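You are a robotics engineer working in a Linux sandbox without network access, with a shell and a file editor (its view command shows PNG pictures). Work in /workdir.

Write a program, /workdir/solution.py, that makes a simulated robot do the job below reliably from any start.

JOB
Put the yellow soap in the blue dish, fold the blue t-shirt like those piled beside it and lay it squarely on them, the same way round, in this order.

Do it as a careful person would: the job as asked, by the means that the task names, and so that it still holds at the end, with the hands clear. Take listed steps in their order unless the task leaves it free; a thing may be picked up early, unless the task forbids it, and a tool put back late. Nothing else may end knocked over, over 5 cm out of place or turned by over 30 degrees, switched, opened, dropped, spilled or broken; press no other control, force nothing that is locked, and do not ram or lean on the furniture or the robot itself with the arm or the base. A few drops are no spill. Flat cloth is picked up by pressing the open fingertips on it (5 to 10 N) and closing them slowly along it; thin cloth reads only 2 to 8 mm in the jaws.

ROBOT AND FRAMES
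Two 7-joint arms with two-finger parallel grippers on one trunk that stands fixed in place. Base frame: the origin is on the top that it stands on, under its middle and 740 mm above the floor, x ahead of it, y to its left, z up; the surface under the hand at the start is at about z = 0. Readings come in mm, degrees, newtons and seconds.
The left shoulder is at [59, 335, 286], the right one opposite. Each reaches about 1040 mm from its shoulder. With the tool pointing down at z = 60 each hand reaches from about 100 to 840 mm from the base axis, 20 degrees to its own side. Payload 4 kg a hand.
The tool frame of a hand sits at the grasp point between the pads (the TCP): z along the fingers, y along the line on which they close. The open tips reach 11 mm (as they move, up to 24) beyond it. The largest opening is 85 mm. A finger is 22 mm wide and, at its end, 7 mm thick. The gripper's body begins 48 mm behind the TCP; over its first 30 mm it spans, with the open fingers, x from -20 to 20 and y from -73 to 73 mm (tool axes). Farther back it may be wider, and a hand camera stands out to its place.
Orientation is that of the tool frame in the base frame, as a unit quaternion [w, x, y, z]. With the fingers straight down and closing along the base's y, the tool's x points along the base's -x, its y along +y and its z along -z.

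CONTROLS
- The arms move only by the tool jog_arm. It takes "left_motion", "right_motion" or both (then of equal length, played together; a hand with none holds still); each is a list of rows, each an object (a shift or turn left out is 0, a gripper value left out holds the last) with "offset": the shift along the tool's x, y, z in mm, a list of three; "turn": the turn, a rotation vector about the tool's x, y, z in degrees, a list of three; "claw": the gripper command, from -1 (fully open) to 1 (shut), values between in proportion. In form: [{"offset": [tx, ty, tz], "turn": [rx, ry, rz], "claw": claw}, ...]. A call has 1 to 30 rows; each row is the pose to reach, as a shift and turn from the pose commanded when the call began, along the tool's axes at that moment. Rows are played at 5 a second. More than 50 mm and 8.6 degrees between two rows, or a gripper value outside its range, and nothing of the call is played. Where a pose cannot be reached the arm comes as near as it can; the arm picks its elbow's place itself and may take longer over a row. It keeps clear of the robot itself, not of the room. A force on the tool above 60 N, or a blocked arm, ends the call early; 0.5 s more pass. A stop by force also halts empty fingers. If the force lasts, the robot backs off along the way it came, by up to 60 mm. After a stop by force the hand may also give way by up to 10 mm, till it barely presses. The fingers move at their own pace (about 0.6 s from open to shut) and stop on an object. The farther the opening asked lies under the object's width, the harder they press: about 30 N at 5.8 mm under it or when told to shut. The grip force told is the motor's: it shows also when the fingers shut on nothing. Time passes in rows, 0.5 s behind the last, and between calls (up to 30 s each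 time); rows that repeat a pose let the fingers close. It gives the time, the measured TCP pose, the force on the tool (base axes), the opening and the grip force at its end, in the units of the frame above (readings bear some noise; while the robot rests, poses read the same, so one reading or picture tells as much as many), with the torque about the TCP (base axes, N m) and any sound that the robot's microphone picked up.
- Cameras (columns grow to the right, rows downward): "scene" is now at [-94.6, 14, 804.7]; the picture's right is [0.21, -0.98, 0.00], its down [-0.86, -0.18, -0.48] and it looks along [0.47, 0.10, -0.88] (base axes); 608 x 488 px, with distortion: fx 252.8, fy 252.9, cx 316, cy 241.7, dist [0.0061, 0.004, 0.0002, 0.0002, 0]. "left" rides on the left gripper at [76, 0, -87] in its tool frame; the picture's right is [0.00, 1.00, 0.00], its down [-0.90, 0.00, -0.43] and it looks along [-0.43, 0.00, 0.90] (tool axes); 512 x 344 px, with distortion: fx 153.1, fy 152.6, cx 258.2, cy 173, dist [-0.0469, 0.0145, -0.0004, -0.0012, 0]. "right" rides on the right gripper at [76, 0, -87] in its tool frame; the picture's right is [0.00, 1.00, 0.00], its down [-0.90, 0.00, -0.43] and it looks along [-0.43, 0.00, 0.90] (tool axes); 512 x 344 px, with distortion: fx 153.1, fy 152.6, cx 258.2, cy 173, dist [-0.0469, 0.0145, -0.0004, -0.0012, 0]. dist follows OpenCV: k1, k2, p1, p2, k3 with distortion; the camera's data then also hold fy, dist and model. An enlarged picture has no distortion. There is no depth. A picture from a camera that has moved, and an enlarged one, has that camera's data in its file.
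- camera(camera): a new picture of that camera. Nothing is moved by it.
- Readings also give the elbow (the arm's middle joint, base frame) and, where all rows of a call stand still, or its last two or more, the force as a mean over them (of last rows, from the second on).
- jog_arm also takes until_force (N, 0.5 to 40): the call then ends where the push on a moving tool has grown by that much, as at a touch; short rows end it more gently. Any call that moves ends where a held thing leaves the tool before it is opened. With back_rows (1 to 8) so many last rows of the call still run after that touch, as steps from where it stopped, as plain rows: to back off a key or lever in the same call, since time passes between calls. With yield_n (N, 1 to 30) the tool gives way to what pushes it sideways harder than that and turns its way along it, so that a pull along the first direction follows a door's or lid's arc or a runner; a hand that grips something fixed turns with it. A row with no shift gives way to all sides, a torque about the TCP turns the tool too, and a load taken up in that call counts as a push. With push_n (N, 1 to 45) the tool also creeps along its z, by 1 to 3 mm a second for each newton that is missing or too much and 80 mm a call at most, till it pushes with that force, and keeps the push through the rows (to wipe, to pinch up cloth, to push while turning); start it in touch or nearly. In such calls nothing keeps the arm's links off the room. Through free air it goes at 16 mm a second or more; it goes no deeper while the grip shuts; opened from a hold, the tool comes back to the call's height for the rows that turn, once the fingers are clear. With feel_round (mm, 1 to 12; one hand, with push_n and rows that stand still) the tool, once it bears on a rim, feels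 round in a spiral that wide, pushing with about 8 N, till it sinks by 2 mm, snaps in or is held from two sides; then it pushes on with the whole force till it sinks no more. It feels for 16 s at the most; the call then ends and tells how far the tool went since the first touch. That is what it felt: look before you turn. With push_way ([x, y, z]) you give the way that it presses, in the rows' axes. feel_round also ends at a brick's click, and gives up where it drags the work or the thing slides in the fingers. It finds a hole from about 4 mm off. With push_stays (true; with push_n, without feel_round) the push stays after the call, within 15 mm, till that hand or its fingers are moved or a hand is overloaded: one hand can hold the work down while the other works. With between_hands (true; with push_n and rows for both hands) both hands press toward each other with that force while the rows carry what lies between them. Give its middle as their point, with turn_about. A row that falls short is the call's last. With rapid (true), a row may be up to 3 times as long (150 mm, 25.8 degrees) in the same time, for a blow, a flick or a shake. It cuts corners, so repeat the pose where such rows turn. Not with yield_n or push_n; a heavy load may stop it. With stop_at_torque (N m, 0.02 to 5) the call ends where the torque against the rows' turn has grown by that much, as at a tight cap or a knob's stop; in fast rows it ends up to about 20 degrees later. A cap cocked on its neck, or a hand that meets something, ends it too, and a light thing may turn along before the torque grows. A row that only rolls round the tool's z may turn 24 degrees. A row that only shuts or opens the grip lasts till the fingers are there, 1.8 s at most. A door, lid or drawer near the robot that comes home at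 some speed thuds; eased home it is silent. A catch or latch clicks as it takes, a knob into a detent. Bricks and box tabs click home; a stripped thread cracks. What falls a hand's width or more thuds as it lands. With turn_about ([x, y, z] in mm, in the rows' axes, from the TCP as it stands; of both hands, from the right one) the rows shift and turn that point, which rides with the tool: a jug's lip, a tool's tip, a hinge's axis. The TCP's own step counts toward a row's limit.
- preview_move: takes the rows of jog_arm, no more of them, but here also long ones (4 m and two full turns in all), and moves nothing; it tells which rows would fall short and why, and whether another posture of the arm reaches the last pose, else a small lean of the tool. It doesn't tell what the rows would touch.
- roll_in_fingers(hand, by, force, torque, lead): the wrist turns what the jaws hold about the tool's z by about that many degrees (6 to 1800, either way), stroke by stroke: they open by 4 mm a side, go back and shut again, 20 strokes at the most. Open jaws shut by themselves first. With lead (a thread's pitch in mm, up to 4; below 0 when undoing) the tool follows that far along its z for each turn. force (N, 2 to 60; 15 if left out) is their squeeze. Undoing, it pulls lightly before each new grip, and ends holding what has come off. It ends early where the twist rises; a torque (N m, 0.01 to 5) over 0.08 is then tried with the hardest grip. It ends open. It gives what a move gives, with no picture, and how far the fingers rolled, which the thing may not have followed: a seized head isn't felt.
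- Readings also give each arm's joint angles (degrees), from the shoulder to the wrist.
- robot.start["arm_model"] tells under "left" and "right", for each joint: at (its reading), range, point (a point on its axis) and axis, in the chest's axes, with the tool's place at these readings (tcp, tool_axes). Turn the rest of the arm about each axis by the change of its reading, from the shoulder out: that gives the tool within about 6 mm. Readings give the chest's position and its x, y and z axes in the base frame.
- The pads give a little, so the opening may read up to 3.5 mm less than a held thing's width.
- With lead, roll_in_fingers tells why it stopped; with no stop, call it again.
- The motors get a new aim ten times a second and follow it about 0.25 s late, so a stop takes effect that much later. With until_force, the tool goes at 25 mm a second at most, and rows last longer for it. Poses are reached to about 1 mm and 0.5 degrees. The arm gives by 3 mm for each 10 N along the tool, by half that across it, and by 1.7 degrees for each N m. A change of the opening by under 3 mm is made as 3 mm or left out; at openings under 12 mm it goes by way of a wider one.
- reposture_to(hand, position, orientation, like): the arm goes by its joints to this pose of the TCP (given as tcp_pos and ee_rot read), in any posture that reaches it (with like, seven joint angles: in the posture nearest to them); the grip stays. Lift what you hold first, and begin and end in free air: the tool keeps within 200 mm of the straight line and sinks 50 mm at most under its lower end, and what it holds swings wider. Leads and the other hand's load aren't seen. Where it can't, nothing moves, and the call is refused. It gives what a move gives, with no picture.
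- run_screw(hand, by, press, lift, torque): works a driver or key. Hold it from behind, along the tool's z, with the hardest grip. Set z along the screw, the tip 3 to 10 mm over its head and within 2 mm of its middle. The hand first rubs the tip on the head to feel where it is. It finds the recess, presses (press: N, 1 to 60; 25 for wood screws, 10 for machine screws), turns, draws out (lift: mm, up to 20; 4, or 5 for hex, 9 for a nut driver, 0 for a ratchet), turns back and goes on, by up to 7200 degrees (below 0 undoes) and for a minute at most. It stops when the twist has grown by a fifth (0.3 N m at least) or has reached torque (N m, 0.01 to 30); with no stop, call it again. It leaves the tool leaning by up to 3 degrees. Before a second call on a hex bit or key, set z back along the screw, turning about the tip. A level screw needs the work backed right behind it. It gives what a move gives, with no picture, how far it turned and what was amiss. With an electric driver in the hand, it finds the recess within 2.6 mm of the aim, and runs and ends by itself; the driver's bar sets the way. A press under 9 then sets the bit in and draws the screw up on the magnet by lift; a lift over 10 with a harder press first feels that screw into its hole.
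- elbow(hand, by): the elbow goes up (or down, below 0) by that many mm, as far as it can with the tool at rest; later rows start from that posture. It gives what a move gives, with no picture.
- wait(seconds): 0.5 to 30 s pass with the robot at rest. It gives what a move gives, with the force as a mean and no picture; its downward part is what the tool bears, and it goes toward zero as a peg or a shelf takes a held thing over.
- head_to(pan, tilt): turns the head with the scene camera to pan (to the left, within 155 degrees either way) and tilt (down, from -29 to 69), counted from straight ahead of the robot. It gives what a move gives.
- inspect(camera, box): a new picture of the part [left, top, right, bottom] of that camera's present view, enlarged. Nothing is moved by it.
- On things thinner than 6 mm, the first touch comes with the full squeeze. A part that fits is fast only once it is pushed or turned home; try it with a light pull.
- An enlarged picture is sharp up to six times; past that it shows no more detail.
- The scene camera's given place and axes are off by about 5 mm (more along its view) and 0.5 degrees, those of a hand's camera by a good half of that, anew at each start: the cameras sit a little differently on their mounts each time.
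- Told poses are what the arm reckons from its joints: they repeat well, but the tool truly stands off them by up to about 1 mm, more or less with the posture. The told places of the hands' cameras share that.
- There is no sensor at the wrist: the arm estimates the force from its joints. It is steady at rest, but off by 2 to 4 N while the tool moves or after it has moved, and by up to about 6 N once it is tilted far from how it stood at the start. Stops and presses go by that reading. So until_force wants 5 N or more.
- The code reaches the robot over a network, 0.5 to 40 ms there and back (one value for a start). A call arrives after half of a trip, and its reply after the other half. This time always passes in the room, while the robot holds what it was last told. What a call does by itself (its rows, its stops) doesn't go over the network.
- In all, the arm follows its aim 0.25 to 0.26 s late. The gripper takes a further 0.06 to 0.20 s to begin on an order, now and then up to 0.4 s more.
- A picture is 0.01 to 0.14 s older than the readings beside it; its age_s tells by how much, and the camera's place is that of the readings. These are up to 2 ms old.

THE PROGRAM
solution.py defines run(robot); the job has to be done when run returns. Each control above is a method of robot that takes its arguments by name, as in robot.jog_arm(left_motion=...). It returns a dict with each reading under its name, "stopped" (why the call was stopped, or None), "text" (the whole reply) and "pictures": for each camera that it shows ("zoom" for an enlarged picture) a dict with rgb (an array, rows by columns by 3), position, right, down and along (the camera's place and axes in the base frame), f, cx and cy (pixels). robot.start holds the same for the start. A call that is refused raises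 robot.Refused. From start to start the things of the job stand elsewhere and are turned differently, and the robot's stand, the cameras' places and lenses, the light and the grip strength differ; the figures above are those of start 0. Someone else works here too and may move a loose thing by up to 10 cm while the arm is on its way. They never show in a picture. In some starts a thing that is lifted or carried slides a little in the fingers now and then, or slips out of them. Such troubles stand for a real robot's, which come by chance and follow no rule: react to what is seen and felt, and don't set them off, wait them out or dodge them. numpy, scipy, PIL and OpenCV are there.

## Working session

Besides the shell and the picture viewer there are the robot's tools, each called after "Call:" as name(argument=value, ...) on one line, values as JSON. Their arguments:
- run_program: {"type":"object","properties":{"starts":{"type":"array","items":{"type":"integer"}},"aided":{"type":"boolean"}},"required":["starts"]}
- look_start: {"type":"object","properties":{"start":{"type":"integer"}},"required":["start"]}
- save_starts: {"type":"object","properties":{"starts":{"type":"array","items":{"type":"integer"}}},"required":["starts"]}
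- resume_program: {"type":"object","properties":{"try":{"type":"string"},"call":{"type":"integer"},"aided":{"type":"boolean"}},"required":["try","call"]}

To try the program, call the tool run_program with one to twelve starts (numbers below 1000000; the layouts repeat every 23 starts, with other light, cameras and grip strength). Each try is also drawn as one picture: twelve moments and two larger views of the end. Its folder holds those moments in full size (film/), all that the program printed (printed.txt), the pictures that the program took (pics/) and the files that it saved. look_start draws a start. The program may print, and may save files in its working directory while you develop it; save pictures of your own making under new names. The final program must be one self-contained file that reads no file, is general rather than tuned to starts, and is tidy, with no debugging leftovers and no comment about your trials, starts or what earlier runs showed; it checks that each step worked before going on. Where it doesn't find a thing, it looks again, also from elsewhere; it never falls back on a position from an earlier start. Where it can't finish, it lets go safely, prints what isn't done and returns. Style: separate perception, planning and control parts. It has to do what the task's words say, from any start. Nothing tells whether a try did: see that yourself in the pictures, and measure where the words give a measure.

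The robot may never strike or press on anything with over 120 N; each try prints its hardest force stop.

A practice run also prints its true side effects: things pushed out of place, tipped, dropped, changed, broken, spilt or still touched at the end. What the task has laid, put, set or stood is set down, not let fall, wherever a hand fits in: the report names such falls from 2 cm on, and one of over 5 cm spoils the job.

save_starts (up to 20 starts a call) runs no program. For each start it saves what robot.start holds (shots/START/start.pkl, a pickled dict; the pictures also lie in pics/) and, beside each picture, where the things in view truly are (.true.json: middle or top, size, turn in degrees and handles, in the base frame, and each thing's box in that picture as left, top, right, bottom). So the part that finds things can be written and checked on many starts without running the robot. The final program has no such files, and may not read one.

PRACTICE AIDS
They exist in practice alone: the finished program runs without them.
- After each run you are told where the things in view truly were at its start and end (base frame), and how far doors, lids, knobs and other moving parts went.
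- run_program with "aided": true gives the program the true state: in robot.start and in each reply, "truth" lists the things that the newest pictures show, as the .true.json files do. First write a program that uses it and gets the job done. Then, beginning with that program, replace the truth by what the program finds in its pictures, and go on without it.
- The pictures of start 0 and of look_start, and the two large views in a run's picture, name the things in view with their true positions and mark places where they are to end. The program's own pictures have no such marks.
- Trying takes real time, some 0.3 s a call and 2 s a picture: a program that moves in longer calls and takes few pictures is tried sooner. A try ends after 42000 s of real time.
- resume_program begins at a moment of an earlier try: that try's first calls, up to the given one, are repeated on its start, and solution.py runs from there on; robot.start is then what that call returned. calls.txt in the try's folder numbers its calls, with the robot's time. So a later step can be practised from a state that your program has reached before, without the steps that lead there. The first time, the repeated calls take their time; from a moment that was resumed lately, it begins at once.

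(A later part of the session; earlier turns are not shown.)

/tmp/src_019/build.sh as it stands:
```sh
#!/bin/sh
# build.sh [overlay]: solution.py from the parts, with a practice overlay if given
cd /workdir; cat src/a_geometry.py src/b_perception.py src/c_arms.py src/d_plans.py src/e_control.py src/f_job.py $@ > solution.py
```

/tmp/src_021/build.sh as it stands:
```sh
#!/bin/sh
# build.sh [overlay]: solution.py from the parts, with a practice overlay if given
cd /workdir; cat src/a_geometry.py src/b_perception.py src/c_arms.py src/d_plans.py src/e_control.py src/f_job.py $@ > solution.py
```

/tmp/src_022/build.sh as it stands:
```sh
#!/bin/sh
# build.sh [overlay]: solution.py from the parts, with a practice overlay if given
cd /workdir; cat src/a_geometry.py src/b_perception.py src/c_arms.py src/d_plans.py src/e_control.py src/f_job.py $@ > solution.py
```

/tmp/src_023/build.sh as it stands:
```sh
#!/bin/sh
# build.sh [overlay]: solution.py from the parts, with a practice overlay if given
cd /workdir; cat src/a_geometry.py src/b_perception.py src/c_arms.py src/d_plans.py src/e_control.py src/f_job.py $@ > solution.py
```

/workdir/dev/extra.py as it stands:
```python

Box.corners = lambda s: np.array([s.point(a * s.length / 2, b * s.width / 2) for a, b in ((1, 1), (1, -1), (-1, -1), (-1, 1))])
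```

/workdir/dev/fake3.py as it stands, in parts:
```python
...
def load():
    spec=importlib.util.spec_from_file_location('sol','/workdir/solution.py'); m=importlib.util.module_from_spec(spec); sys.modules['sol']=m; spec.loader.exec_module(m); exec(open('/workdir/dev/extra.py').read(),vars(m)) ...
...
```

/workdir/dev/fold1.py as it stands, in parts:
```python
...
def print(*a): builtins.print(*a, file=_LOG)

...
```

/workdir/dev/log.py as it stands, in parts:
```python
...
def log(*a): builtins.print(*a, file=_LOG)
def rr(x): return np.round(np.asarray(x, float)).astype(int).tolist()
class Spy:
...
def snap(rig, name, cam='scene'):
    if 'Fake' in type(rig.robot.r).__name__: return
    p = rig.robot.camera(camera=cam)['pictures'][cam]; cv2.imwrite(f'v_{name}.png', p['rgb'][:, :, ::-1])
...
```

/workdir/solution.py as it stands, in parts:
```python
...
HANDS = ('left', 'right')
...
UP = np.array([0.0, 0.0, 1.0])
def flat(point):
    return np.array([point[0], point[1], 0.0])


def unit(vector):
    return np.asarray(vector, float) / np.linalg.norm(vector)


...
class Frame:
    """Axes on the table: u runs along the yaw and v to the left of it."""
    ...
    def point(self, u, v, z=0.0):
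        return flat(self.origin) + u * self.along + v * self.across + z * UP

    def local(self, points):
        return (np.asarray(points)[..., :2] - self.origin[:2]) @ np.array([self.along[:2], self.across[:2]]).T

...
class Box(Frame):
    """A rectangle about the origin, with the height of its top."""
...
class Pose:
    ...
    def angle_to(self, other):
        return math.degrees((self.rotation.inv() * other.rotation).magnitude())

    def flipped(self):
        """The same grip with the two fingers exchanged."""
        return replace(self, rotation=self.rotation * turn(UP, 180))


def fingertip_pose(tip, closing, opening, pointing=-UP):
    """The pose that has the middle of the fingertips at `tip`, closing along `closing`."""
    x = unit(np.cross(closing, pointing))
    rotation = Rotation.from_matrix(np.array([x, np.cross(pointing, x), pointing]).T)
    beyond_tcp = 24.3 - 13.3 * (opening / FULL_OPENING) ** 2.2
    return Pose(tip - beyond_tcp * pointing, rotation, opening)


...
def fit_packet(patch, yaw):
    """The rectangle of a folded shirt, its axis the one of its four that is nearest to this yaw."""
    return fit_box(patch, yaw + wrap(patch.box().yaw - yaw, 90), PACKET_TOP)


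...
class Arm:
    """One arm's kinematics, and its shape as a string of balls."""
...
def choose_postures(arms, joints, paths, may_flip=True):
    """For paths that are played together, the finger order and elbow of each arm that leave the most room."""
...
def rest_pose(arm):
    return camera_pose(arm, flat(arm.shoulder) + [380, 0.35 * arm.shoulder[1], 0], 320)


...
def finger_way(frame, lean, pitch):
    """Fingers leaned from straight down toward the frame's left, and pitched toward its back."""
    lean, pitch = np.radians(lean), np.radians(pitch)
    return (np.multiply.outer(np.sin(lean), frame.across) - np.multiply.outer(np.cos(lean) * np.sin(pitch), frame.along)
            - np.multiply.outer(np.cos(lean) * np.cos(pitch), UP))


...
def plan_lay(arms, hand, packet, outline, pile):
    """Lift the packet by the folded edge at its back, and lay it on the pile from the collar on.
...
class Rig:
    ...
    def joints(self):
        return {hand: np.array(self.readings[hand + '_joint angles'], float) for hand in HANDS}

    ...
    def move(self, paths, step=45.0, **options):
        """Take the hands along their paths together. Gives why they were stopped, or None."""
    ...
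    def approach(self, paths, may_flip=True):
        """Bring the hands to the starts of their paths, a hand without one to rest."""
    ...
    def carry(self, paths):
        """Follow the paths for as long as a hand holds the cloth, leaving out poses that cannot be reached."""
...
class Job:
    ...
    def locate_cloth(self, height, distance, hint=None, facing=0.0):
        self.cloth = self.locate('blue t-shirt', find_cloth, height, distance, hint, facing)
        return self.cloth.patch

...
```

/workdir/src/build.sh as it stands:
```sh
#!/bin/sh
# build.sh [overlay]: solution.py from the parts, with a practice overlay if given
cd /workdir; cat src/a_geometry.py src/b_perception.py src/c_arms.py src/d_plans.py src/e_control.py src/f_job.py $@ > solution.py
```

View /workdir/dev/m1.png

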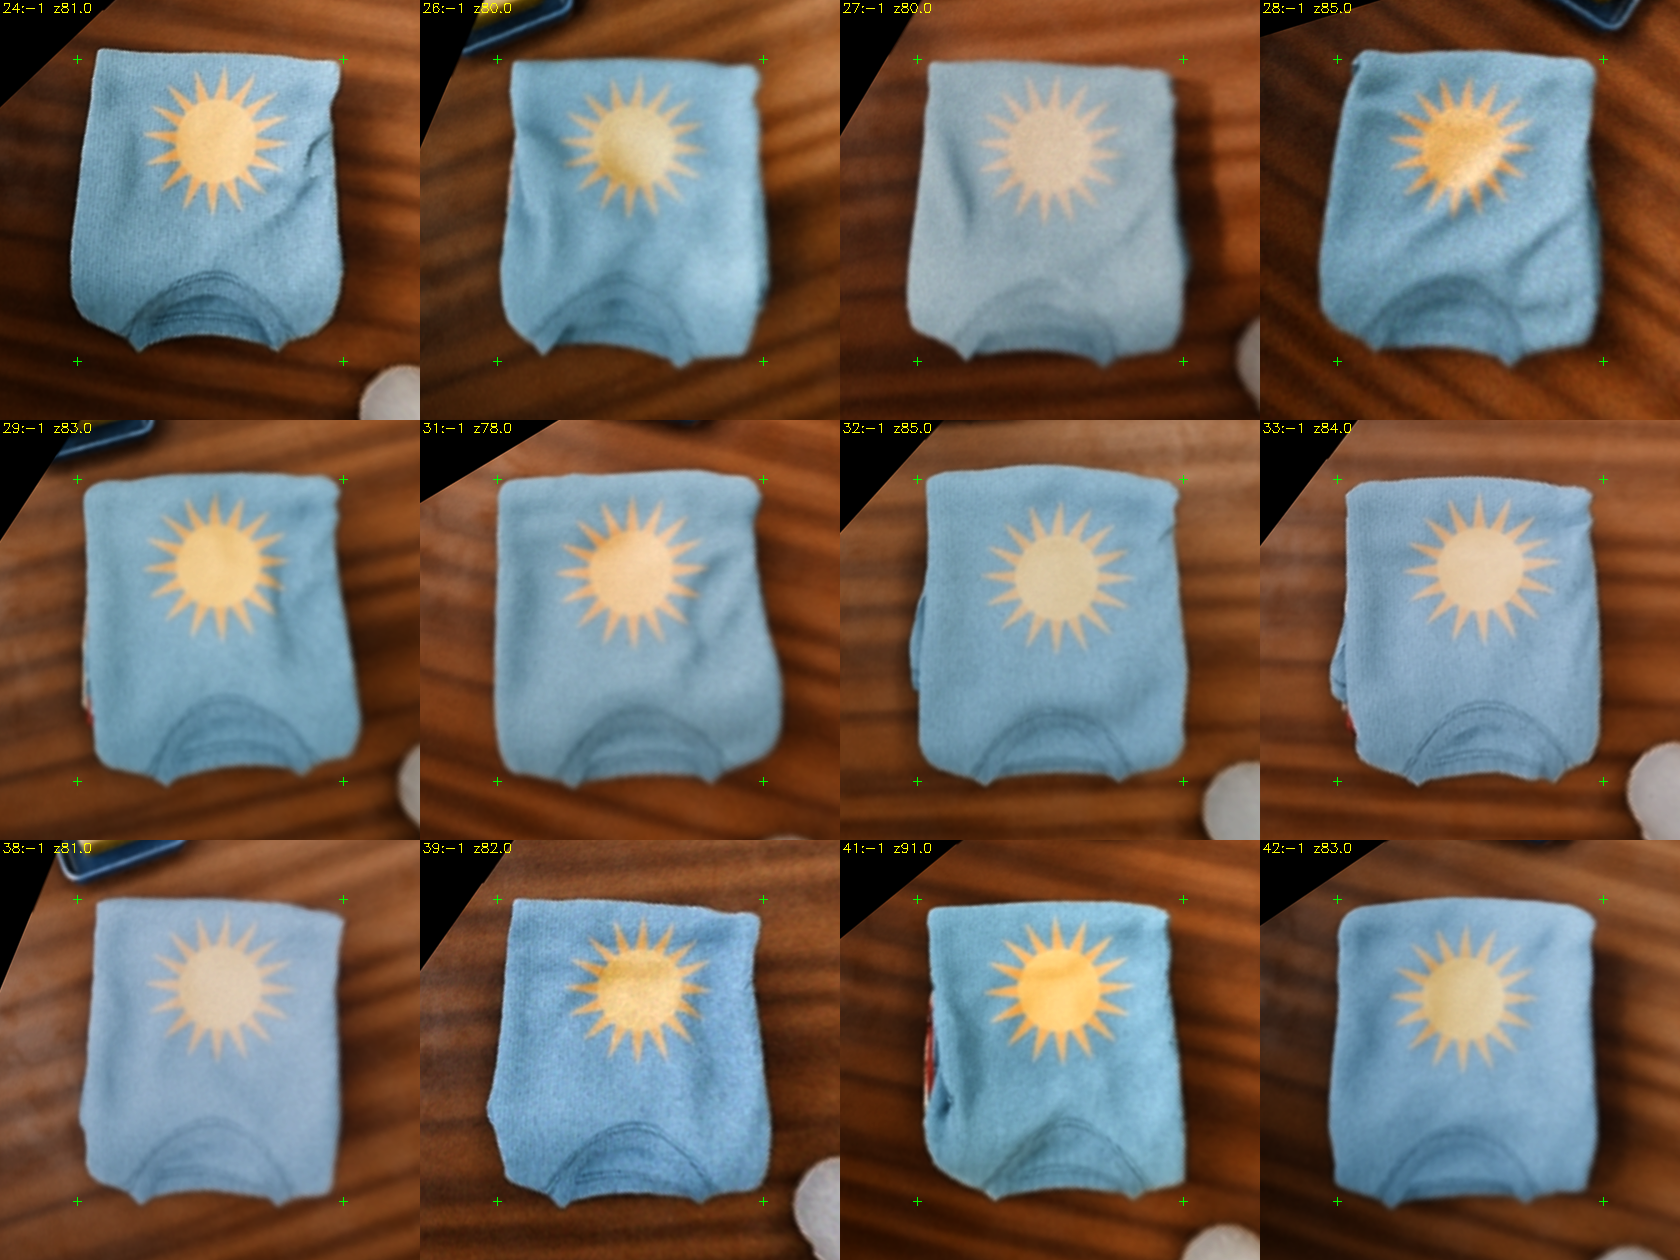

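View /workdir/dev/m.png

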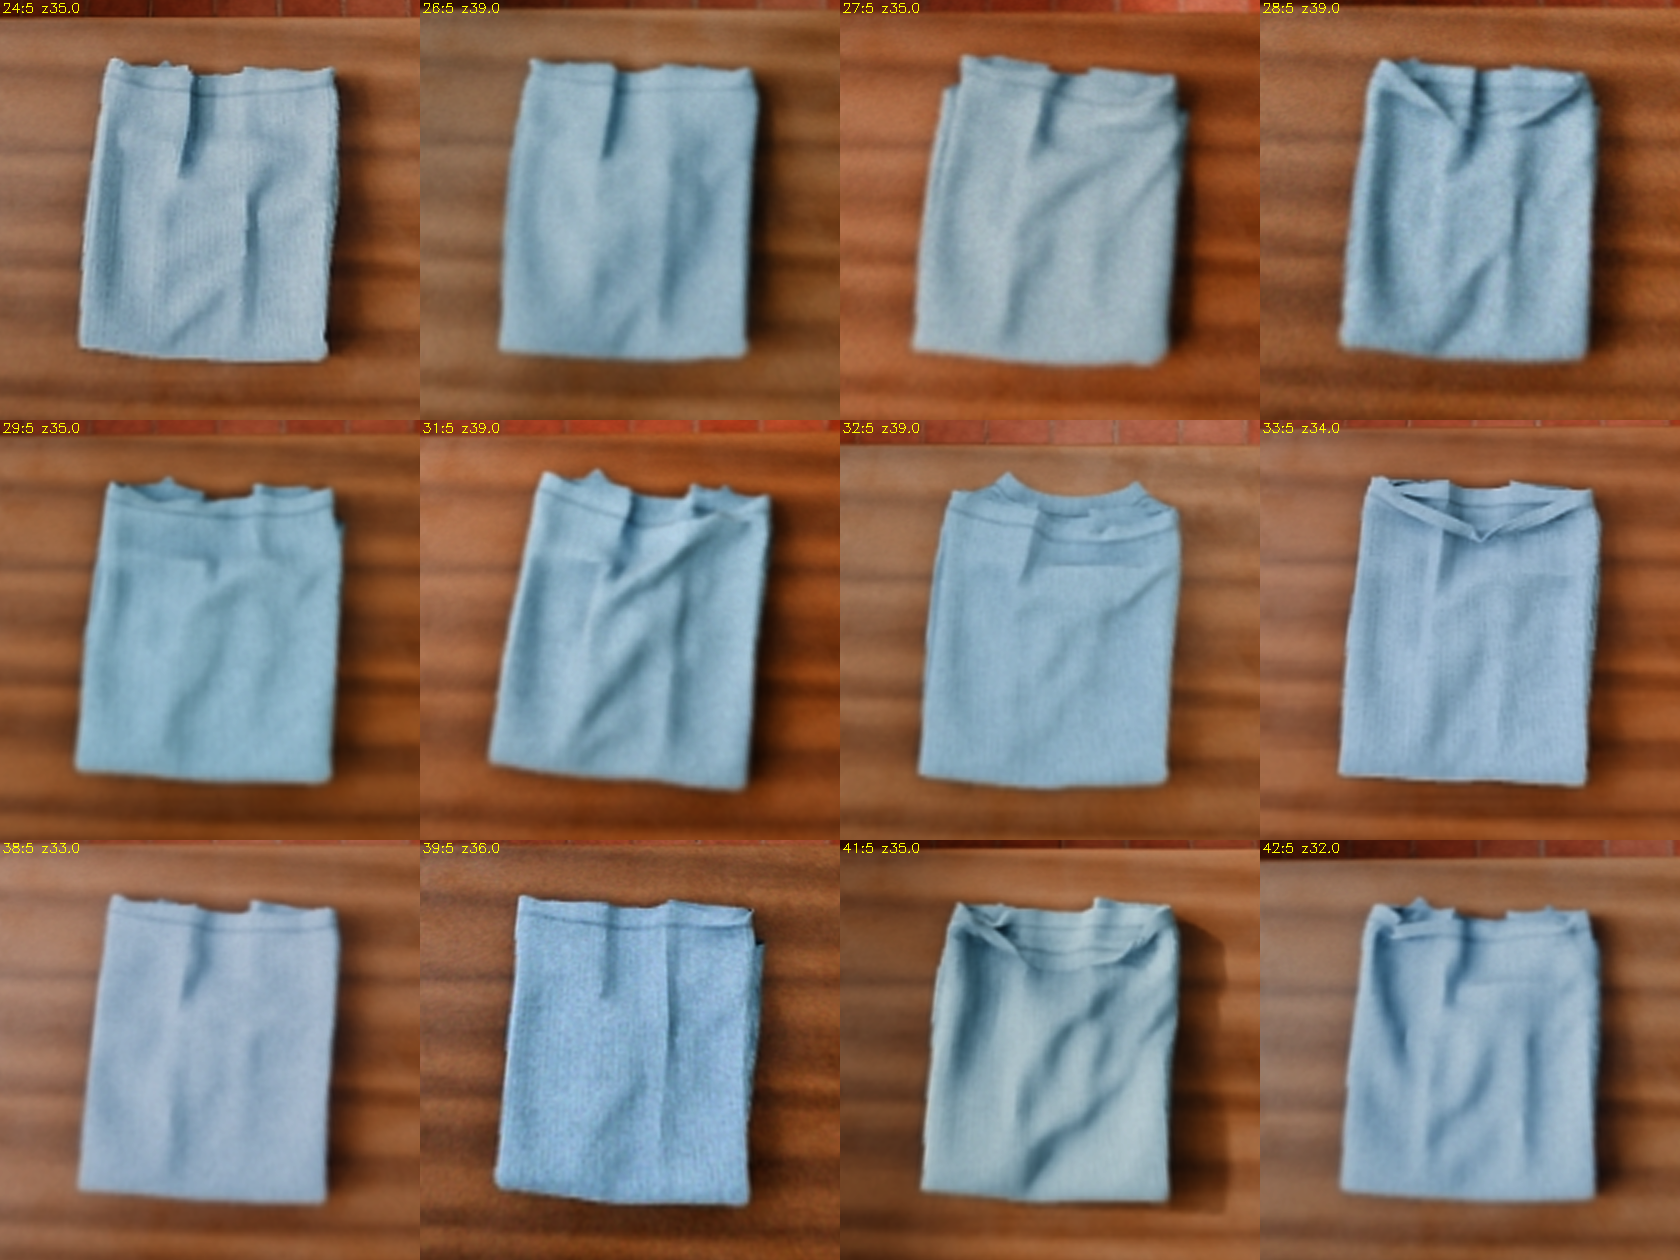

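```bash
cd /workdir; for r in 016 017 019 021; do for f in $(ls runs/${r}_start*/log.txt | head -4); do echo $f; grep SAMPLE $f | cut -c1-220; done; done; tail -22 runs/023_start29/log.txt | cut -c1-200
```

```text
runs/016_start0/log.txt
SAMPLE l00 256.2 tips [-134, 69, 292] [-134, -69, 292] neck [-171, -23, 84] own [-172, -61, 75] [-139, 60, 78] [-162, -32, 155] [-132, 26, 158]
SAMPLE l01 256.9 tips [-135, 69, 292] [-135, -70, 290] neck [-168, -21, 82] own [-164, -58, 73] [-137, 62, 77] [-163, -30, 153] [-131, 27, 158]
SAMPLE l02 257.8 tips [-135, 70, 293] [-135, -69, 292] neck [-161, -24, 83] own [-159, -60, 74] [-128, 61, 78] [-158, -30, 153] [-126, 26, 160]
SAMPLE l03 258.6 tips [-135, 69, 293] [-135, -70, 291] neck [-158, -24, 83] own [-156, -60, 73] [-128, 61, 78] [-158, -30, 153] [-125, 26, 159]
SAMPLE l04 259.3 tips [-135, 69, 291] [-135, -70, 291] neck [-161, -25, 82] own [-160, -61, 73] [-129, 60, 77] [-158, -31, 152] [-127, 25, 158]
SAMPLE l05 264.0 tips [97, 69, 60] [97, -68, 65] neck [-113, -12, 44] own [-109, -63, 47] [-95, 72, 49] [-40, -28, 54] [-31, 26, 47]
runs/016_start1/log.txt
SAMPLE l00 249.7 tips [0, 69, 206] [0, -69, 207] neck [26, 7, 2] own [34, -28, 3] [26, 48, 6] [-9, -38, 78] [6, 61, 84]
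SAMPLE l01 251.1 tips [0, 69, 285] [0, -69, 287] neck [-3, 7, 65] own [19, -51, 72] [13, 50, 83] [-12, -40, 158] [4, 57, 159]
SAMPLE l02 254.0 tips [0, 68, 285] [0, -68, 288] neck [-8, 5, 65] own [12, -53, 72] [11, 49, 82] [-15, -42, 159] [3, 54, 155]
SAMPLE l03 257.9 tips [-133, 69, 285] [-134, -68, 284] neck [-160, 9, 65] own [-140, -40, 65] [-134, 55, 82] [-162, -37, 160] [-135, 50, 147]
SAMPLE l04 259.4 tips [-134, 68, 285] [-133, -69, 288] neck [-150, 1, 67] own [-129, -47, 68] [-127, 51, 82] [-156, -42, 161] [-132, 46, 147]
SAMPLE l05 260.2 tips [-133, 68, 286] [-133, -68, 288] neck [-149, 3, 67] own [-127, -45, 69] [-124, 53, 83] [-154, -41, 162] [-129, 47, 148]
SAMPLE l06 261.3 tips [-133, 68, 245] [-133, -68, 246] neck [-146, 3, 26] own [-128, -48, 30] [-123, 52, 43] [-155, -41, 120] [-128, 47, 107]
SAMPLE l07 263.4 tips [-95, 68, 225] [-97, -68, 227] neck [-132, 8, 7] own [-123, -55, 27] [-122, 53, 40] [-125, -37, 98] [-110, 46, 86]
SAMPLE l08 265.1 tips [-59, 68, 196] [-57, -68, 199] neck [-131, 9, 4] own [-123, -55, 26] [-121, 54, 40] [-104, -37, 80] [-91, 44, 68]
SAMPLE l09 266.2 tips [-20, 67, 165] [-20, -69, 168] neck [-139, 9, 6] own [-126, -54, 27] [-122, 55, 42] [-90, -36, 70] [-80, 43, 56]
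SAMPLE l10 268.1 tips [93, 68, 59] [96, -67, 66] neck [-117, 5, 43] own [-100, -59, 50] [-87, 59, 56] [-27, -38, 66] [-39, 44, 52]
runs/016_start10/log.txt
SAMPLE l00 248.0 tips [0, 71, 211] [0, -71, 207] neck [30, 4, 2] own [31, -46, 7] [29, 49, 7] [-9, -43, 81] [11, 55, 84]
SAMPLE l01 249.2 tips [0, 71, 291] [0, -71, 288] neck [1, 4, 67] own [17, -67, 77] [23, 56, 83] [-10, -43, 162] [10, 51, 157]
SAMPLE l02 252.1 tips [0, 71, 289] [0, -71, 288] neck [-8, 3, 65] own [8, -71, 75] [15, 57, 80] [-14, -42, 161] [4, 47, 151]
SAMPLE l03 256.2 tips [-135, 70, 291] [-135, -71, 287] neck [-161, -4, 70] own [-147, -83, 73] [-122, 58, 82] [-157, -40, 162] [-134, 29, 135]
SAMPLE l04 257.1 tips [-134, 71, 290] [-134, -71, 288] neck [-151, -7, 70] own [-137, -83, 74] [-115, 58, 81] [-150, -41, 162] [-129, 25, 134]
SAMPLE l05 258.6 tips [-134, 70, 290] [-134, -71, 287] neck [-154, -6, 70] own [-142, -82, 73] [-119, 58, 81] [-153, -40, 161] [-131, 26, 134]
SAMPLE l06 259.7 tips [-134, 70, 251] [-134, -71, 248] neck [-157, -5, 31] own [-143, -83, 33] [-121, 56, 42] [-154, -40, 122] [-134, 25, 93]
SAMPLE l07 261.5 tips [-96, 71, 228] [-95, -70, 228] neck [-140, 9, 9] own [-129, -102, 17] [-116, 61, 43] [-101, -26, 89] [-99, 27, 64]
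SAMPLE l08 263.2 tips [-58, 71, 201] [-59, -71, 200] neck [-137, 10, 4] own [-123, -106, 10] [-114, 63, 43] [-89, -23, 66] [-84, 26, 49]
SAMPLE l09 264.2 tips [-19, 71, 169] [-20, -71, 169] neck [-139, 13, 3] own [-126, -111, 16] [-115, 66, 44] [-86, -24, 63] [-84, 26, 47]
SAMPLE l10 266.0 tips [95, 71, 59] [95, -70, 64] neck [-124, 13, 40] own [-103, -112, 59] [-88, 69, 53] [-35, -28, 57] [-61, 26, 47]
runs/016_start11/log.txt
SAMPLE l00 256.0 tips [-132, 73, 290] [-129, -72, 283] neck [-174, 2, 70] own [-150, -57, 64] [-144, 71, 85] [-168, -38, 153] [-136, 34, 160]
SAMPLE l01 257.0 tips [-134, 73, 291] [-135, -72, 288] neck [-140, -5, 70] own [-120, -61, 67] [-121, 67, 85] [-154, -41, 152] [-125, 29, 162]
SAMPLE l02 257.8 tips [-134, 73, 291] [-134, -73, 288] neck [-143, -5, 70] own [-124, -61, 66] [-120, 67, 85] [-155, -41, 152] [-124, 29, 162]
SAMPLE l03 258.5 tips [-133, 73, 291] [-134, -72, 288] neck [-147, -4, 71] own [-127, -61, 67] [-124, 68, 86] [-157, -39, 152] [-125, 30, 162]
SAMPLE l04 259.4 tips [-134, 72, 291] [-134, -73, 289] neck [-152, -5, 71] own [-132, -62, 67] [-128, 66, 85] [-160, -40, 153] [-128, 29, 162]
SAMPLE l05 263.2 tips [97, 73, 58] [95, -72, 65] neck [-115, -8, 43] own [-103, -73, 48] [-98, 72, 46] [-44, -34, 60] [-22, 25, 49]
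runs/017_start10/log.txt
SAMPLE l00 256.1 tips [-120, 69, 286] [-121, -70, 285] neck [-142, -4, 57] own [-119, -88, 76] [-115, 68, 86] [-137, -26, 136] [-103, 12, 119]
SAMPLE l01 260.0 tips [96, 70, 57] [94, -69, 63] neck [-128, 8, 39] own [-60, -127, 33] [-68, 72, 45] [-47, -14, 53] [-39, 7, 47]
runs/017_start12/log.txt
SAMPLE l00 257.8 tips [-124, 72, 299] [-126, -72, 294] neck [-145, -1, 71] own [-130, -60, 66] [-109, 80, 78] [-143, -45, 159] [-123, 22, 139]
SAMPLE l01 261.3 tips [102, 71, 59] [94, -70, 64] neck [-122, 6, 41] own [-104, -60, 55] [-74, 94, 52] [-47, -29, 61] [-33, 17, 46]
runs/017_start13/log.txt
SAMPLE l00 260.6 tips [-122, 73, 292] [-122, -73, 288] neck [-139, 13, 70] own [-115, -99, 65] [-118, 58, 78] [-135, -34, 154] [-118, 41, 139]
SAMPLE l01 264.0 tips [99, 72, 58] [90, -72, 64] neck [-116, 21, 43] own [-101, -117, 24] [-99, 65, 48] [-39, -33, 53] [-44, 28, 47]
runs/017_start14/log.txt
runs/019_start0/log.txt
SAMPLE l00 293.8 tips [-122, 63, 291] [-120, -66, 291] neck [-138, -27, 75] own [-121, -36, 75] [-100, 23, 85] [-149, -46, 163] [-110, 60, 162]
SAMPLE l01 298.1 tips [96, 65, 59] [95, -63, 64] neck [-117, -14, 41] own [-96, -37, 44] [-65, 35, 47] [-37, -40, 57] [-20, 59, 56]
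runs/019_start1/log.txt
SAMPLE l00 287.3 tips [-122, 60, 288] [-121, -61, 288] neck [-122, -4, 67] own [-104, -44, 73] [-99, 38, 83] [-132, -44, 141] [-113, 64, 173]
SAMPLE l01 290.9 tips [96, 62, 59] [94, -61, 66] neck [-111, -2, 43] own [-91, -51, 49] [-67, 41, 46] [-44, -37, 59] [-17, 53, 55]
runs/019_start10/log.txt
SAMPLE l00 291.4 tips [-122, 68, 290] [-122, -68, 290] neck [-145, -12, 64] own [-129, -94, 79] [-110, 51, 92] [-139, -24, 142] [-112, 24, 126]
SAMPLE l01 296.1 tips [97, 68, 59] [96, -67, 64] neck [-126, -2, 40] own [-85, -95, 46] [-64, 54, 48] [-48, -13, 55] [-43, 16, 47]
runs/019_start11/log.txt
SAMPLE l00 276.4 tips [-124, 68, 293] [-123, -66, 290] neck [-131, -5, 64] own [-114, -38, 70] [-113, 45, 96] [-137, -39, 140] [-116, 49, 149]
SAMPLE l01 280.1 tips [98, 66, 58] [97, -68, 65] neck [-120, -16, 42] own [-85, -55, 50] [-52, 49, 47] [-46, -46, 62] [-14, 30, 48]
runs/021_start0/log.txt
runs/021_start10/log.txt
runs/021_start11/log.txt
runs/021_start13/log.txt
SEEN blue t-shirt [436, 102] [0, 244, 216] truth {'centre': [425, 101, 11], 'corners': [[319, 7, 23], [550, 5, 12], [555, 178, 13], [324, 208, 18]], 'top_z': 35, 'own_corners': [[555, 66, 3], [551, 11
101 jog t=284.2 real=3060 L[231, 488, 296] F[1, 0, 0] w=85.2 g=0.0 E1 
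102 rep t=290.7 real=3082 L[233, 489, 294] F[1, 0, 0] w=85.2 g=0.1 E160 
SEEN pile [270, 515] [-16, 234, 209] truth {'centre': [268, 514, 31], 'size': [215, 244, 21], 'yaw': 75, 'tilt': 0, 'foot_top_z': [21, 41]}
104 jog t=297.0 real=3102 L[331, 173, 132] F[1, 0, 0] w=54.0 g=0.1 E118 
105 rep t=303.9 real=3124 L[330, 174, 132] F[0, -1, 0] w=54.0 g=0.1 E197 
106 jog t=308.6 real=3141 R[324, 32, 135] F[1, -2, -2] w=54.4 g=0.0 E197 
107 rep t=313.0 real=3155 R[323, 32, 134] F[1, -1, -2] w=54.4 g=0.1 E197 
108 jog t=314.6 real=3185 L[330, 173, 31] F[0, -2, 0] w=54.0 g=0.4 R[323, 32, 34] F[0, -1, -1] w=54.4 g=0.3 E278 
109 jog t=318.1 real=3461 L[354, 171, 32] F[-1, -1, 8] w=7.6 g=16.9 R[347, 35, 32] F[-2, 0, 9] w=8.0 g=20.6 E291 push_n 
110 jog t=318.9 real=3522 L[357, 171, 52] F[0, -4, 1] w=7.2 g=16.6 R[351, 26, 47] F[3, 1, -2] w=7.6 g=19.9 E274 
111 jog t=324.9 real=3903 L[318, 570, 320] F[-1, -1, 0] w=7.2 g=16.5 R[279, 432, 314] F[2, -1, -1] w=7.6 g=19.8 E94 
112 jog t=330.3 real=4238 L[390, 551, 80] F[1, -2, 1] w=6.8 g=16.0 R[349, 412, 85] F[0, 0, -1] w=7.2 g=19.0 E345 
113 jog t=333.8 real=4353 L[426, 542, 165] F[1, -1, 0] w=40.0 g=0.1 R[386, 403, 165] F[2, -1, -2] w=40.0 g=0.1 E325 
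114 jog t=338.2 real=4368 R[580, 12, 193] F[0, 1, 0] w=84.8 g=0.0 E325 
115 jog t=341.9 real=4379 R[390, -429, 235] F[1, -1, -1] w=84.8 g=0.1 E325 
116 rep t=344.9 real=4388 R[392, -430, 233] F[0, 0, 0] w=84.8 g=0.1 E325 
117 jog t=347.8 real=4398 L[235, 486, 299] F[2, -2, 0] w=85.2 g=0.0 E5 
118 rep t=354.8 real=4417 L[236, 486, 300] F[3, 0, 0] w=85.2 g=0.0 E156 
SEEN blue t-shirt [272, 506] [0, 268, 244] truth {'centre': [280, 504, 57], 'corners': [[137, 430, 55], [357, 397, 76], [397, 577, 73], [178, 626, 45]], 'top_z': 83, 'own_corners': [[154, 470, 53], [2
120 jog t=357.2 real=4425 L[392, 431, 233] F[2, -1, 1] w=85.2 g=0.1 E200 
121 rep t=359.9 real=4430 L[392, 431, 233] F[0, 0, -1] w=85.2 g=0.1 E145 
```

```bash
cd /workdir; cat dev/fake3.py | head -90; cat > dev/leans.py <<'E'
import sys, pickle, glob, json
sys.path.insert(0,'/workdir')
from solution import *
r=lambda x: np.round(x).astype(int).tolist()
for s in range(20):
    st=pickle.load(open(f'/workdir/shots/{s}/start.pkl','rb')); arms={h:Arm(st,h) for h in HANDS}
    T={}
    for f in glob.glob(f'/workdir/shots/{s}/**/*.true.json',recursive=True):
        d=json.load(open(f))
        for t in (d if isinstance(d,list) else d.get('things',[])): T[t['name']]=t
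    p=T.get('folded red t-shirt')
    if not p: print(s,'no pile'); continue
    pile=Box(flat(p['centre']),p['yaw']-90,236,212,41); packet=Box(np.array([430.,100,0]),0,238,202,20)
    outline=np.array([packet.point(u,v)[:2] for u in (-119,119) for v in np.linspace(-100,100,50)])
    out=[]
    for h in HANDS:
        P=plan_lay(arms,h,packet,outline,pile); o=[]
        for k,pose in zip((packet,packet,None,pile,pile,pile,pile),(P.reach[-1],P.carry[2],P.carry[3],P.carry[4],P.carry[5],P.carry[-4],P.carry[-1])):
            k=k or Frame(np.zeros(3),pile.yaw/2); z=pose.rotation.apply(UP)
            o.append(r([math.degrees(math.asin(z@k.across)),math.degrees(math.atan2(-z@k.along,-z[2]))]))
        out.append(o)
    print(s,r(pile.origin[:2]),r(pile.yaw),'L',out[0][3:],'R',out[1][2:])
E
python dev/leans.py
```

```text
"""fake2 + drawn pictures + a polygon for the cloth: runs the whole program offline"""
import sys, time, importlib.util, numpy as np, cv2, json, traceback
sys.path.insert(0,'/workdir/dev')
from fake2 import Fake, G, Rot
class Fake3(Fake):
    def __init__(s,n,m):
        super().__init__(n); s.m=m; T={t['name']:t for t in s.start['truth']}; s.T=T
        B=lambda t,off,l,w,top: m.Box(m.flat(t['centre']),t['yaw']+off,l,w,top)
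        s.pile=B(T['folded red t-shirt'],-90,232,208,41); s.soap=B(T['yellow soap'],90,75,45,30); s.dish=B(T['blue dish'],0,120,90,22)
        s.F=m.Frame(np.array([78.,54-100*(n%23==7),0]),4)
        half=[(0,0),(-5,45),(-18,70),(10,182),(96,277),(205,222),(190,182),(483,182)]
        s.poly=np.array(half+[(u,-v) for u,v in half[::-1]],float); s.z=3; s.stage=0; s.held=0
    def camera(s,camera):
        m=s.m
        if camera=='scene':
            p={k:np.array(v) for k,v in s.start['pictures']['scene'].items() if k in ('position','right','down','along')}; p.update(f=153.,fy=153.,cx=258.,cy=173.,dist=[0]*5)
            s.ns=s.__dict__.get('ns',0)+1
            if s.ns==2: piv=s.F.point(445,0); s.F=m.Frame(piv+m.turn(m.UP,2).apply(s.F.origin-piv)+50*s.F.along,s.F.yaw+2)
        else:
            x,X,_,_=s.A[camera].forward(s.q[camera])
            p=dict(position=x+X@[76,0,-87],right=X@[0,1,0],down=X@m.unit([-.9,0,-.43]),along=X@m.unit([-.43,0,.9]),f=153.,fy=153.,cx=258.,cy=173.,dist=[0]*5)
        im=np.zeros((344,512,3),np.uint8); im[:]=(160,105,60)
        def draw(P,z,c):
            P=np.array(P,float); P=np.concatenate([np.linspace(a,b,20) for a,b in zip(P,np.roll(P,-1,0))]); P[:,2]=z; d=P-p['position']; dz=np.maximum(d@p['along'],5)
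            uv=np.c_[258+153*(d@p['right'])/dz,173+153*(d@p['down'])/dz]; cv2.fillPoly(im,[np.round(uv*16).astype(np.int32)],c,cv2.LINE_AA,4)
        draw(s.dish.corners(),18,(70,120,160)); draw(s.pile.corners(),31,(220,110,100))
        draw([s.pile.point(55+45*np.cos(a),45*np.sin(a)) for a in np.linspace(0,6.2,20)],41,(240,210,150))
        draw(s.soap.corners(),26,(230,205,140)); draw([s.F.point(u,v) for u,v in s.poly],s.z,(150,185,205))
        if s.z>50: draw([s.pile.point(55+45*np.cos(a),45*np.sin(a)) for a in np.linspace(0,6.2,20)],55,(240,210,150))
        p['rgb']=im; r=s.rep(); r['pictures']={camera:p}; return r
    def jog_arm(s,**kw):
        m=s.m; w0=dict(s.w); r=super().jog_arm(**kw)
        for h in s.A:
            if h+'_motion' not in kw: continue
            P=np.array(r[h+'_tcp_pos'])
            if 'until_force' in kw and s.w[h]==0 and s.pile.outside(P)<0 and P[2]<66:
                s.q[h],_=s.A[h].solve(s.q[h],G['Pose'](np.array([P[0],P[1],65.3]),Rot.from_matrix(s.A[h].forward(s.q[h])[1]))); r=s.rep(); r['stopped']='touch'
            elif s.w[h]==0 and w0[h]>0 and P[2]<60: s.held=45 if s.soap.outside(P)<0 else 4; r=s.rep()
            elif s.w[h]>0 and s.held==45:
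                s.held=0; s.soap=m.Box(m.flat(P),s.dish.yaw,75,45,30); r=s.rep()
        return r
def load():
    spec=importlib.util.spec_from_file_location('sol','/workdir/solution.py'); m=importlib.util.module_from_spec(spec); sys.modules['sol']=m; spec.loader.exec_module(m); exec(open('/workdir/dev/extra.py').read(),vars(m)); return m
def hook(m,f):
    def after(name,fn):
        o=getattr(m,name)
        def w(*a,**k):
            f.pending=lambda: fn(*a,**k); return o(*a,**k)
        setattr(m,name,w)
    def side(hc,cuff,crease,sd,drag):
        lim=sd*f.F.local(crease.origin)[1]; f.F.origin=f.F.origin+0.7*drag; f.poly[:,1]=sd*np.minimum(sd*f.poly[:,1],lim); f.z=6
    def hem(*a): f.poly[:,0]=np.minimum(f.poly[:,0],222); f.z=12
    def trn(packet,goal,angle,*a):
        f.poly=f.F.local(np.array([f.F.point(u,v) for u,v in f.poly]))-f.F.local(packet.origin); f.F=m.Frame(goal,f.F.yaw+angle)
    def lay(arms,hand,packet,outline,pile,*a): f.F=m.Frame(pile.origin,pile.yaw); f.z=53
    after('plan_side_fold',side); after('plan_hem_fold',hem); after('plan_turn',trn); after('plan_lay',lay)
    for name in ('put_cloth','slide_cloth'):
        def mk(o):
            def w(*a,**k):
                r=o(*a,**k); f.pending(); f.pending=lambda:None; f.marks.append(round(f.t)); return r
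            return w
        setattr(m.Rig,name,mk(getattr(m.Rig,name)))
    f.marks=[]
if __name__=='__main__':
    for n in sys.argv[1:]:
        t=time.process_time(); m=load(); f=Fake3(int(n),m); hook(m,f)
        try: m.run(f)
        except Exception: traceback.print_exc()
        print(n,'time',round(f.t),f.marks,'calls',f.n,'repostures',f.rp,'cpu',round(time.process_time()-t),'back',f.back,'wide',f.wide,'low',f.low,f.notes,flush=True)
0 [199, 526] 5 L [[0, 0], [0, 0], [0, 14], [0, 30]] R [[28, 0], [32, 0], [32, 70], [28, 14], [36, 22]]
1 [231, 545] 8 L [[0, 0], [0, 0], [0, 14], [0, 30]] R [[28, 0], [34, -10], [36, 36], [32, 10], [40, 10]]
2 [266, 541] -14 L [[0, 0], [0, 0], [0, 14], [0, 30]] R [[28, 0], [34, 0], [32, 30], [28, 14], [28, 28]]
3 [265, 534] -22 L [[0, 0], [0, 0], [0, 14], [0, 30]] R [[28, 0], [32, 0], [28, 34], [28, 14], [28, 30]]
4 [231, 537] -8 L [[0, 0], [0, 0], [0, 14], [0, 30]] R [[28, 0], [32, 0], [28, 40], [28, 14], [30, 28]]
5 [248, 542] 32 L [[0, 0], [0, 0], [0, 14], [0, 30]] R [[28, 0], [36, -24], [28, -2], [34, -8], [34, -26]]
6 [268, 514] -15 L [[0, 0], [0, 0], [0, 14], [0, 30]] R [[28, 0], [30, 0], [26, 30], [28, 14], [28, 30]]
7 [263, 469] -7 L [[0, 0], [0, 0], [0, 14], [0, 30]] R [[28, 0], [28, 0], [20, 46], [28, 14], [28, 30]]
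8 [261, 531] 14 L [[0, 0], [0, 0], [0, 14], [0, 30]] R [[28, 0], [34, -12], [30, 10], [34, 8], [42, 2]]
9 [249, 512] -4 L [[0, 0], [0, 0], [0, 14], [0, 30]] R [[28, 0], [30, 0], [28, 44], [28, 14], [32, 28]]
10 [210, 531] 1 L [[0, 0], [0, 0], [0, 14], [0, 30]] R [[28, 0], [32, 0], [30, 70], [28, 14], [34, 22]]
11 [252, 528] 5 L [[0, 0], [0, 0], [0, 14], [0, 30]] R [[28, 0], [32, -8], [32, 28], [30, 14], [38, 14]]
12 [243, 542] -23 L [[0, 0], [0, 0], [0, 14], [0, 30]] R [[28, 0], [32, 4], [26, 42], [28, 14], [28, 30]]
13 [252, 561] -30 L [[0, 0], [0, 0], [0, 14], [0, 30]] R [[28, 0], [34, 10], [28, 46], [28, 16], [28, 30]]
14 [220, 522] 15 L [[0, 0], [0, 0], [0, 14], [0, 30]] R [[28, 0], [34, -6], [38, 52], [30, 10], [38, 4]]
15 [268, 560] -20 L [[0, 0], [0, 0], [0, 14], [0, 30]] R [[28, 0], [36, 0], [32, 36], [30, 14], [28, 30]]
16 [227, 518] -6 L [[0, 0], [0, 0], [0, 14], [0, 30]] R [[28, 0], [30, 0], [26, 62], [28, 14], [30, 30]]
17 [247, 552] 23 L [[0, 0], [0, 0], [0, 14], [0, 30]] R [[28, 0], [36, -20], [30, 2], [36, -2], [40, -16]]
18 [238, 541] 11 L [[0, 0], [0, 0], [0, 14], [0, 30]] R [[28, 0], [36, -8], [36, 30], [32, 8], [42, 8]]
19 [248, 544] 15 L [[0, 0], [0, 0], [0, 14], [0, 30]] R [[28, 0], [36, -12], [34, 14], [34, 6], [42, -2]]
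```

```bash
cd /workdir; tail -14 runs/025_start73/calls.txt; cat > dev/o_t1.py <<'E'

# ---- resume experiment: tuck
def plan_tuck(packet, side, u, out, support, pitch=50.0, lean=15.0, deep=8.0):
    fingers = finger_way(packet, -side * lean, pitch)
    closing = unit(np.cross(fingers, packet.across))
    way = ((out + 8, 80), (out + 8, 20), (out + 8, -4), (out / 2, 0), (0, 6), (-deep, 7), (-deep, 7), (out + 4, 7), (out + 8, 80))
    return [fingertip_pose(packet.point(u, side * (packet.width / 2 + 11 + v), support + z), closing, 0, fingers) for v, z in way]
def bulges(shirt, pile):
    packet = fit_packet(shirt.patch, pile.yaw); o = packet.local(shirt.patch.outline); o = o[o[:, 0] > -packet.length / 2]
    return packet, {side: (o[np.argmax(side * o[:, 1]), 0], (side * o[:, 1]).max() - packet.width / 2) for side in (1, -1)}
def resumed(robot, layout):
    st = pickle.load(open(f'/workdir/shots/{layout}/start.pkl', 'rb'))
    spy = Spy(robot); spy.start = {**st, **robot.start}
    return Job(spy)
def look(job, tag):
    job.locate_cloth(job.pile.top + 16, 330, job.pile.origin, facing=None)
    packet, b = bulges(job.cloth, job.pile)
    log('BULGE', tag, rr([packet.length, packet.width]), rr(job.pile.local(packet.origin)), rr(packet.yaw - job.pile.yaw), {k: rr(v) for k, v in b.items()})
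    return packet, b
def run(robot):
    try:
        job = resumed(robot, 4); rig = job.rig
        job.pile = Box(np.array([231., 537, 0]), -8, 234, 211, 41); rig.camera_errors['left'] = np.zeros(3)
        packet, b = look(job, 'before')
        for k in range(2):
            side = max(b, key=lambda s: b[s][1]); u, out = b[side]
            if out < 8: break
            path = plan_tuck(packet, side, u + 10, out, job.pile.top)
            rig.approach({'left': path})
            if path[0].angle_to(rig.pose('left')) > 90: path = [p.flipped() for p in path]
            log('MOVE', rig.move({'left': path[:3]}, 20.0)); snap(rig, f'a{k}', 'left')
            log('MOVE', rig.move({'left': path[3:7]}, 5.0)); snap(rig, f'b{k}', 'left')
            log('MOVE', rig.move({'left': path[7:]}, 20.0))
            packet, b = look(job, f'after{k}')
    except Exception: log(traceback.format_exc())
E
src/build.sh dev/log.py dev/o_t1.py; cat > dev/tfeas.py <<'E'
import sys, pickle, glob, json, os
os.chdir('/tmp/f'); sys.path.insert(0,'/workdir')
from solution import *
r=lambda x: np.round(x).astype(int).tolist()
for s in range(20):
    st=pickle.load(open(f'/workdir/shots/{s}/start.pkl','rb')); arms={h:Arm(st,h) for h in HANDS}
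    T={t['name']:t for f in glob.glob(f'/workdir/shots/{s}/**/*.true.json',recursive=True) for t in (lambda d: d if isinstance(d,list) else d.get('things',[]))(json.load(open(f)))}
    p=T['folded red t-shirt']; pile=Box(flat(p['centre']),p['yaw']-90,240,210,41); J={h:np.array(st[h+'_joint angles']) for h in HANDS}; o=[]
    for side in (1,-1):
        path=plan_tuck(pile,side,-85,20,41); sw,room=choose_postures(arms,J,{'left':path,'right':[rest_pose(arms['right'])]*len(path)})
        o.append((r(room) if sw else None, sw and r(sw['left'].joints[0]), sw and r(sw['left'].path[0].rotation.apply([1,0,0])@pile.across*side)))
    print(s,r(pile.origin[:2]),r(pile.yaw),*o)
E
python dev/tfeas.py
```

```text
110 295.0 s jog_arm
111 295.7 s jog_arm
112 301.7 s jog_arm
113 307.3 s jog_arm
114 310.4 s jog_arm
115 314.9 s jog_arm
116 318.8 s jog_arm
117 321.8 s reposture_to
118 327.6 s reposture_to
119 330.7 s jog_arm
120 331.9 s reposture_to
121 331.9 s camera
122 334.7 s jog_arm
123 337.4 s reposture_to
0 [199, 526] 5 (66, [-65, 49, -13, 90, 32, 92, -64], 1) (21, [-9, 36, -17, 130, 15, 68, -110], -1)
1 [231, 545] 8 (62, [-64, 52, -13, 83, 29, 96, -63], 1) (65, [-13, 38, -16, 122, 16, 74, -107], -1)
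2 [266, 541] -14 (60, [-50, 55, -12, 77, 36, 97, -56], 1) (52, [-3, 36, -17, 131, 26, 68, -106], -1)
3 [265, 534] -22 (66, [-46, 54, -12, 79, 38, 95, -54], 1) (34, [1, 35, -18, 138, 29, 64, -108], -1)
4 [231, 537] -8 (66, [-56, 52, -13, 83, 35, 94, -59], 1) (31, [-5, 36, -17, 133, 22, 67, -108], -1)
5 [248, 542] 32 (65, [-75, 51, -13, 87, 19, 95, -74], 1) (76, [-22, 45, -14, 103, 6, 85, -111], -1)
6 [268, 514] -15 (65, [-48, 53, -13, 81, 34, 95, -59], 1) (44, [2, 36, -17, 131, 22, 69, -107], -1)
7 [263, 469] -7 (66, [-50, 50, -13, 90, 29, 93, -66], 1) (46, [6, 38, -16, 124, 12, 72, -109], -1)
8 [261, 531] 14 (59, [-64, 52, -13, 83, 24, 97, -68], 1) (76, [-13, 41, -15, 112, 12, 80, -108], -1)
9 [249, 512] -4 (66, [-55, 51, -13, 85, 31, 94, -63], 1) (44, [-2, 37, -17, 126, 17, 71, -108], -1)
10 [210, 531] 1 (66, [-62, 50, -13, 88, 32, 93, -62], 1) (25, [-8, 36, -17, 130, 17, 68, -109], -1)
11 [252, 528] 5 (62, [-60, 52, -13, 83, 28, 96, -64], 1) (72, [-9, 39, -16, 120, 15, 75, -107], -1)
12 [243, 542] -23 (66, [-48, 53, -13, 82, 40, 93, -54], 1) (20, [-19, 43, -47, 142, 38, 72, -128], -1)
13 [252, 561] -30 (66, [-45, 54, -12, 79, 43, 93, -49], 1) (-21, [-21, 43, -47, 147, 45, 71, -128], -1)
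14 [220, 522] 15 (66, [-69, 50, -13, 90, 26, 93, -68], 1) (66, [-13, 39, -16, 120, 10, 75, -110], -1)
15 [268, 560] -20 (60, [-48, 56, -12, 74, 39, 97, -52], 1) (53, [-5, 35, -17, 136, 33, 65, -106], -1)
16 [227, 518] -6 (66, [-56, 51, -13, 87, 33, 93, -61], 1) (22, [-2, 36, -17, 132, 18, 67, -109], -1)
17 [247, 552] 23 (66, [-57, 52, 13, 83, 11, 93, -55], 1) (76, [-20, 43, -15, 109, 10, 82, -108], -1)
18 [238, 541] 11 (62, [-65, 52, -13, 83, 27, 96, -65], 1) (76, [-14, 39, -16, 119, 14, 76, -108], -1)
19 [248, 544] 15 (59, [-66, 53, -13, 82, 25, 97, -67], 1) (76, [-16, 41, -15, 114, 13, 79, -108], -1)
```

Call:
resume_program(try="025_start73", call=121, aided=true)

```text
start 73: the program ran to its end; ended at 390 s after 21 calls; force stops 0; side effects: none; picture: runs/026_start73/film.png
truly, at the start (base frame, mm): yellow soap middle [401.0, 341.0, 15.0], turned 95.0 degrees; stain soap dish top [495.0, 570.0, 4.0], turned 90.0 degrees; blue t-shirt middle [301.0, 69.0, 2.0], its own corners (two of the hem, then the upper outer ends) [[547.0, 270.0, 2.0], [573.0, -94.0, 3.0], [194.0, -213.0, 3.0], [155.0, 334.0, 3.0]], the middle of its top edge [78.0, 54.0, 2.0], 100% lying open; blue dish middle [495.0, 570.0, 11.0], turned 90.0 degrees; folded red t-shirt middle [231.0, 537.0, 31.0], turned 82.0 degrees; folded white t-shirt middle [234.0, 552.0, 10.0], turned 79.0 degrees
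truly, at the end (base frame, mm): yellow soap middle [493.0, 572.0, 19.0], turned 180.0 degrees; stain soap dish top [494.0, 570.0, 4.0], turned 90.0 degrees; blue t-shirt middle [234.0, 535.0, 55.0], its own corners (two of the hem, then the upper outer ends) [[104.0, 469.0, 44.0], [141.0, 610.0, 49.0], [184.0, 507.0, 61.0], [189.0, 564.0, 56.0]], the middle of its top edge [116.0, 563.0, 43.0], 29% lying open; folded red t-shirt middle [231.0, 537.0, 31.0], turned 82.0 degrees; folded white t-shirt middle [234.0, 552.0, 10.0], turned 79.0 degrees; blue dish middle [494.0, 570.0, 11.0], turned 90.0 degrees
```

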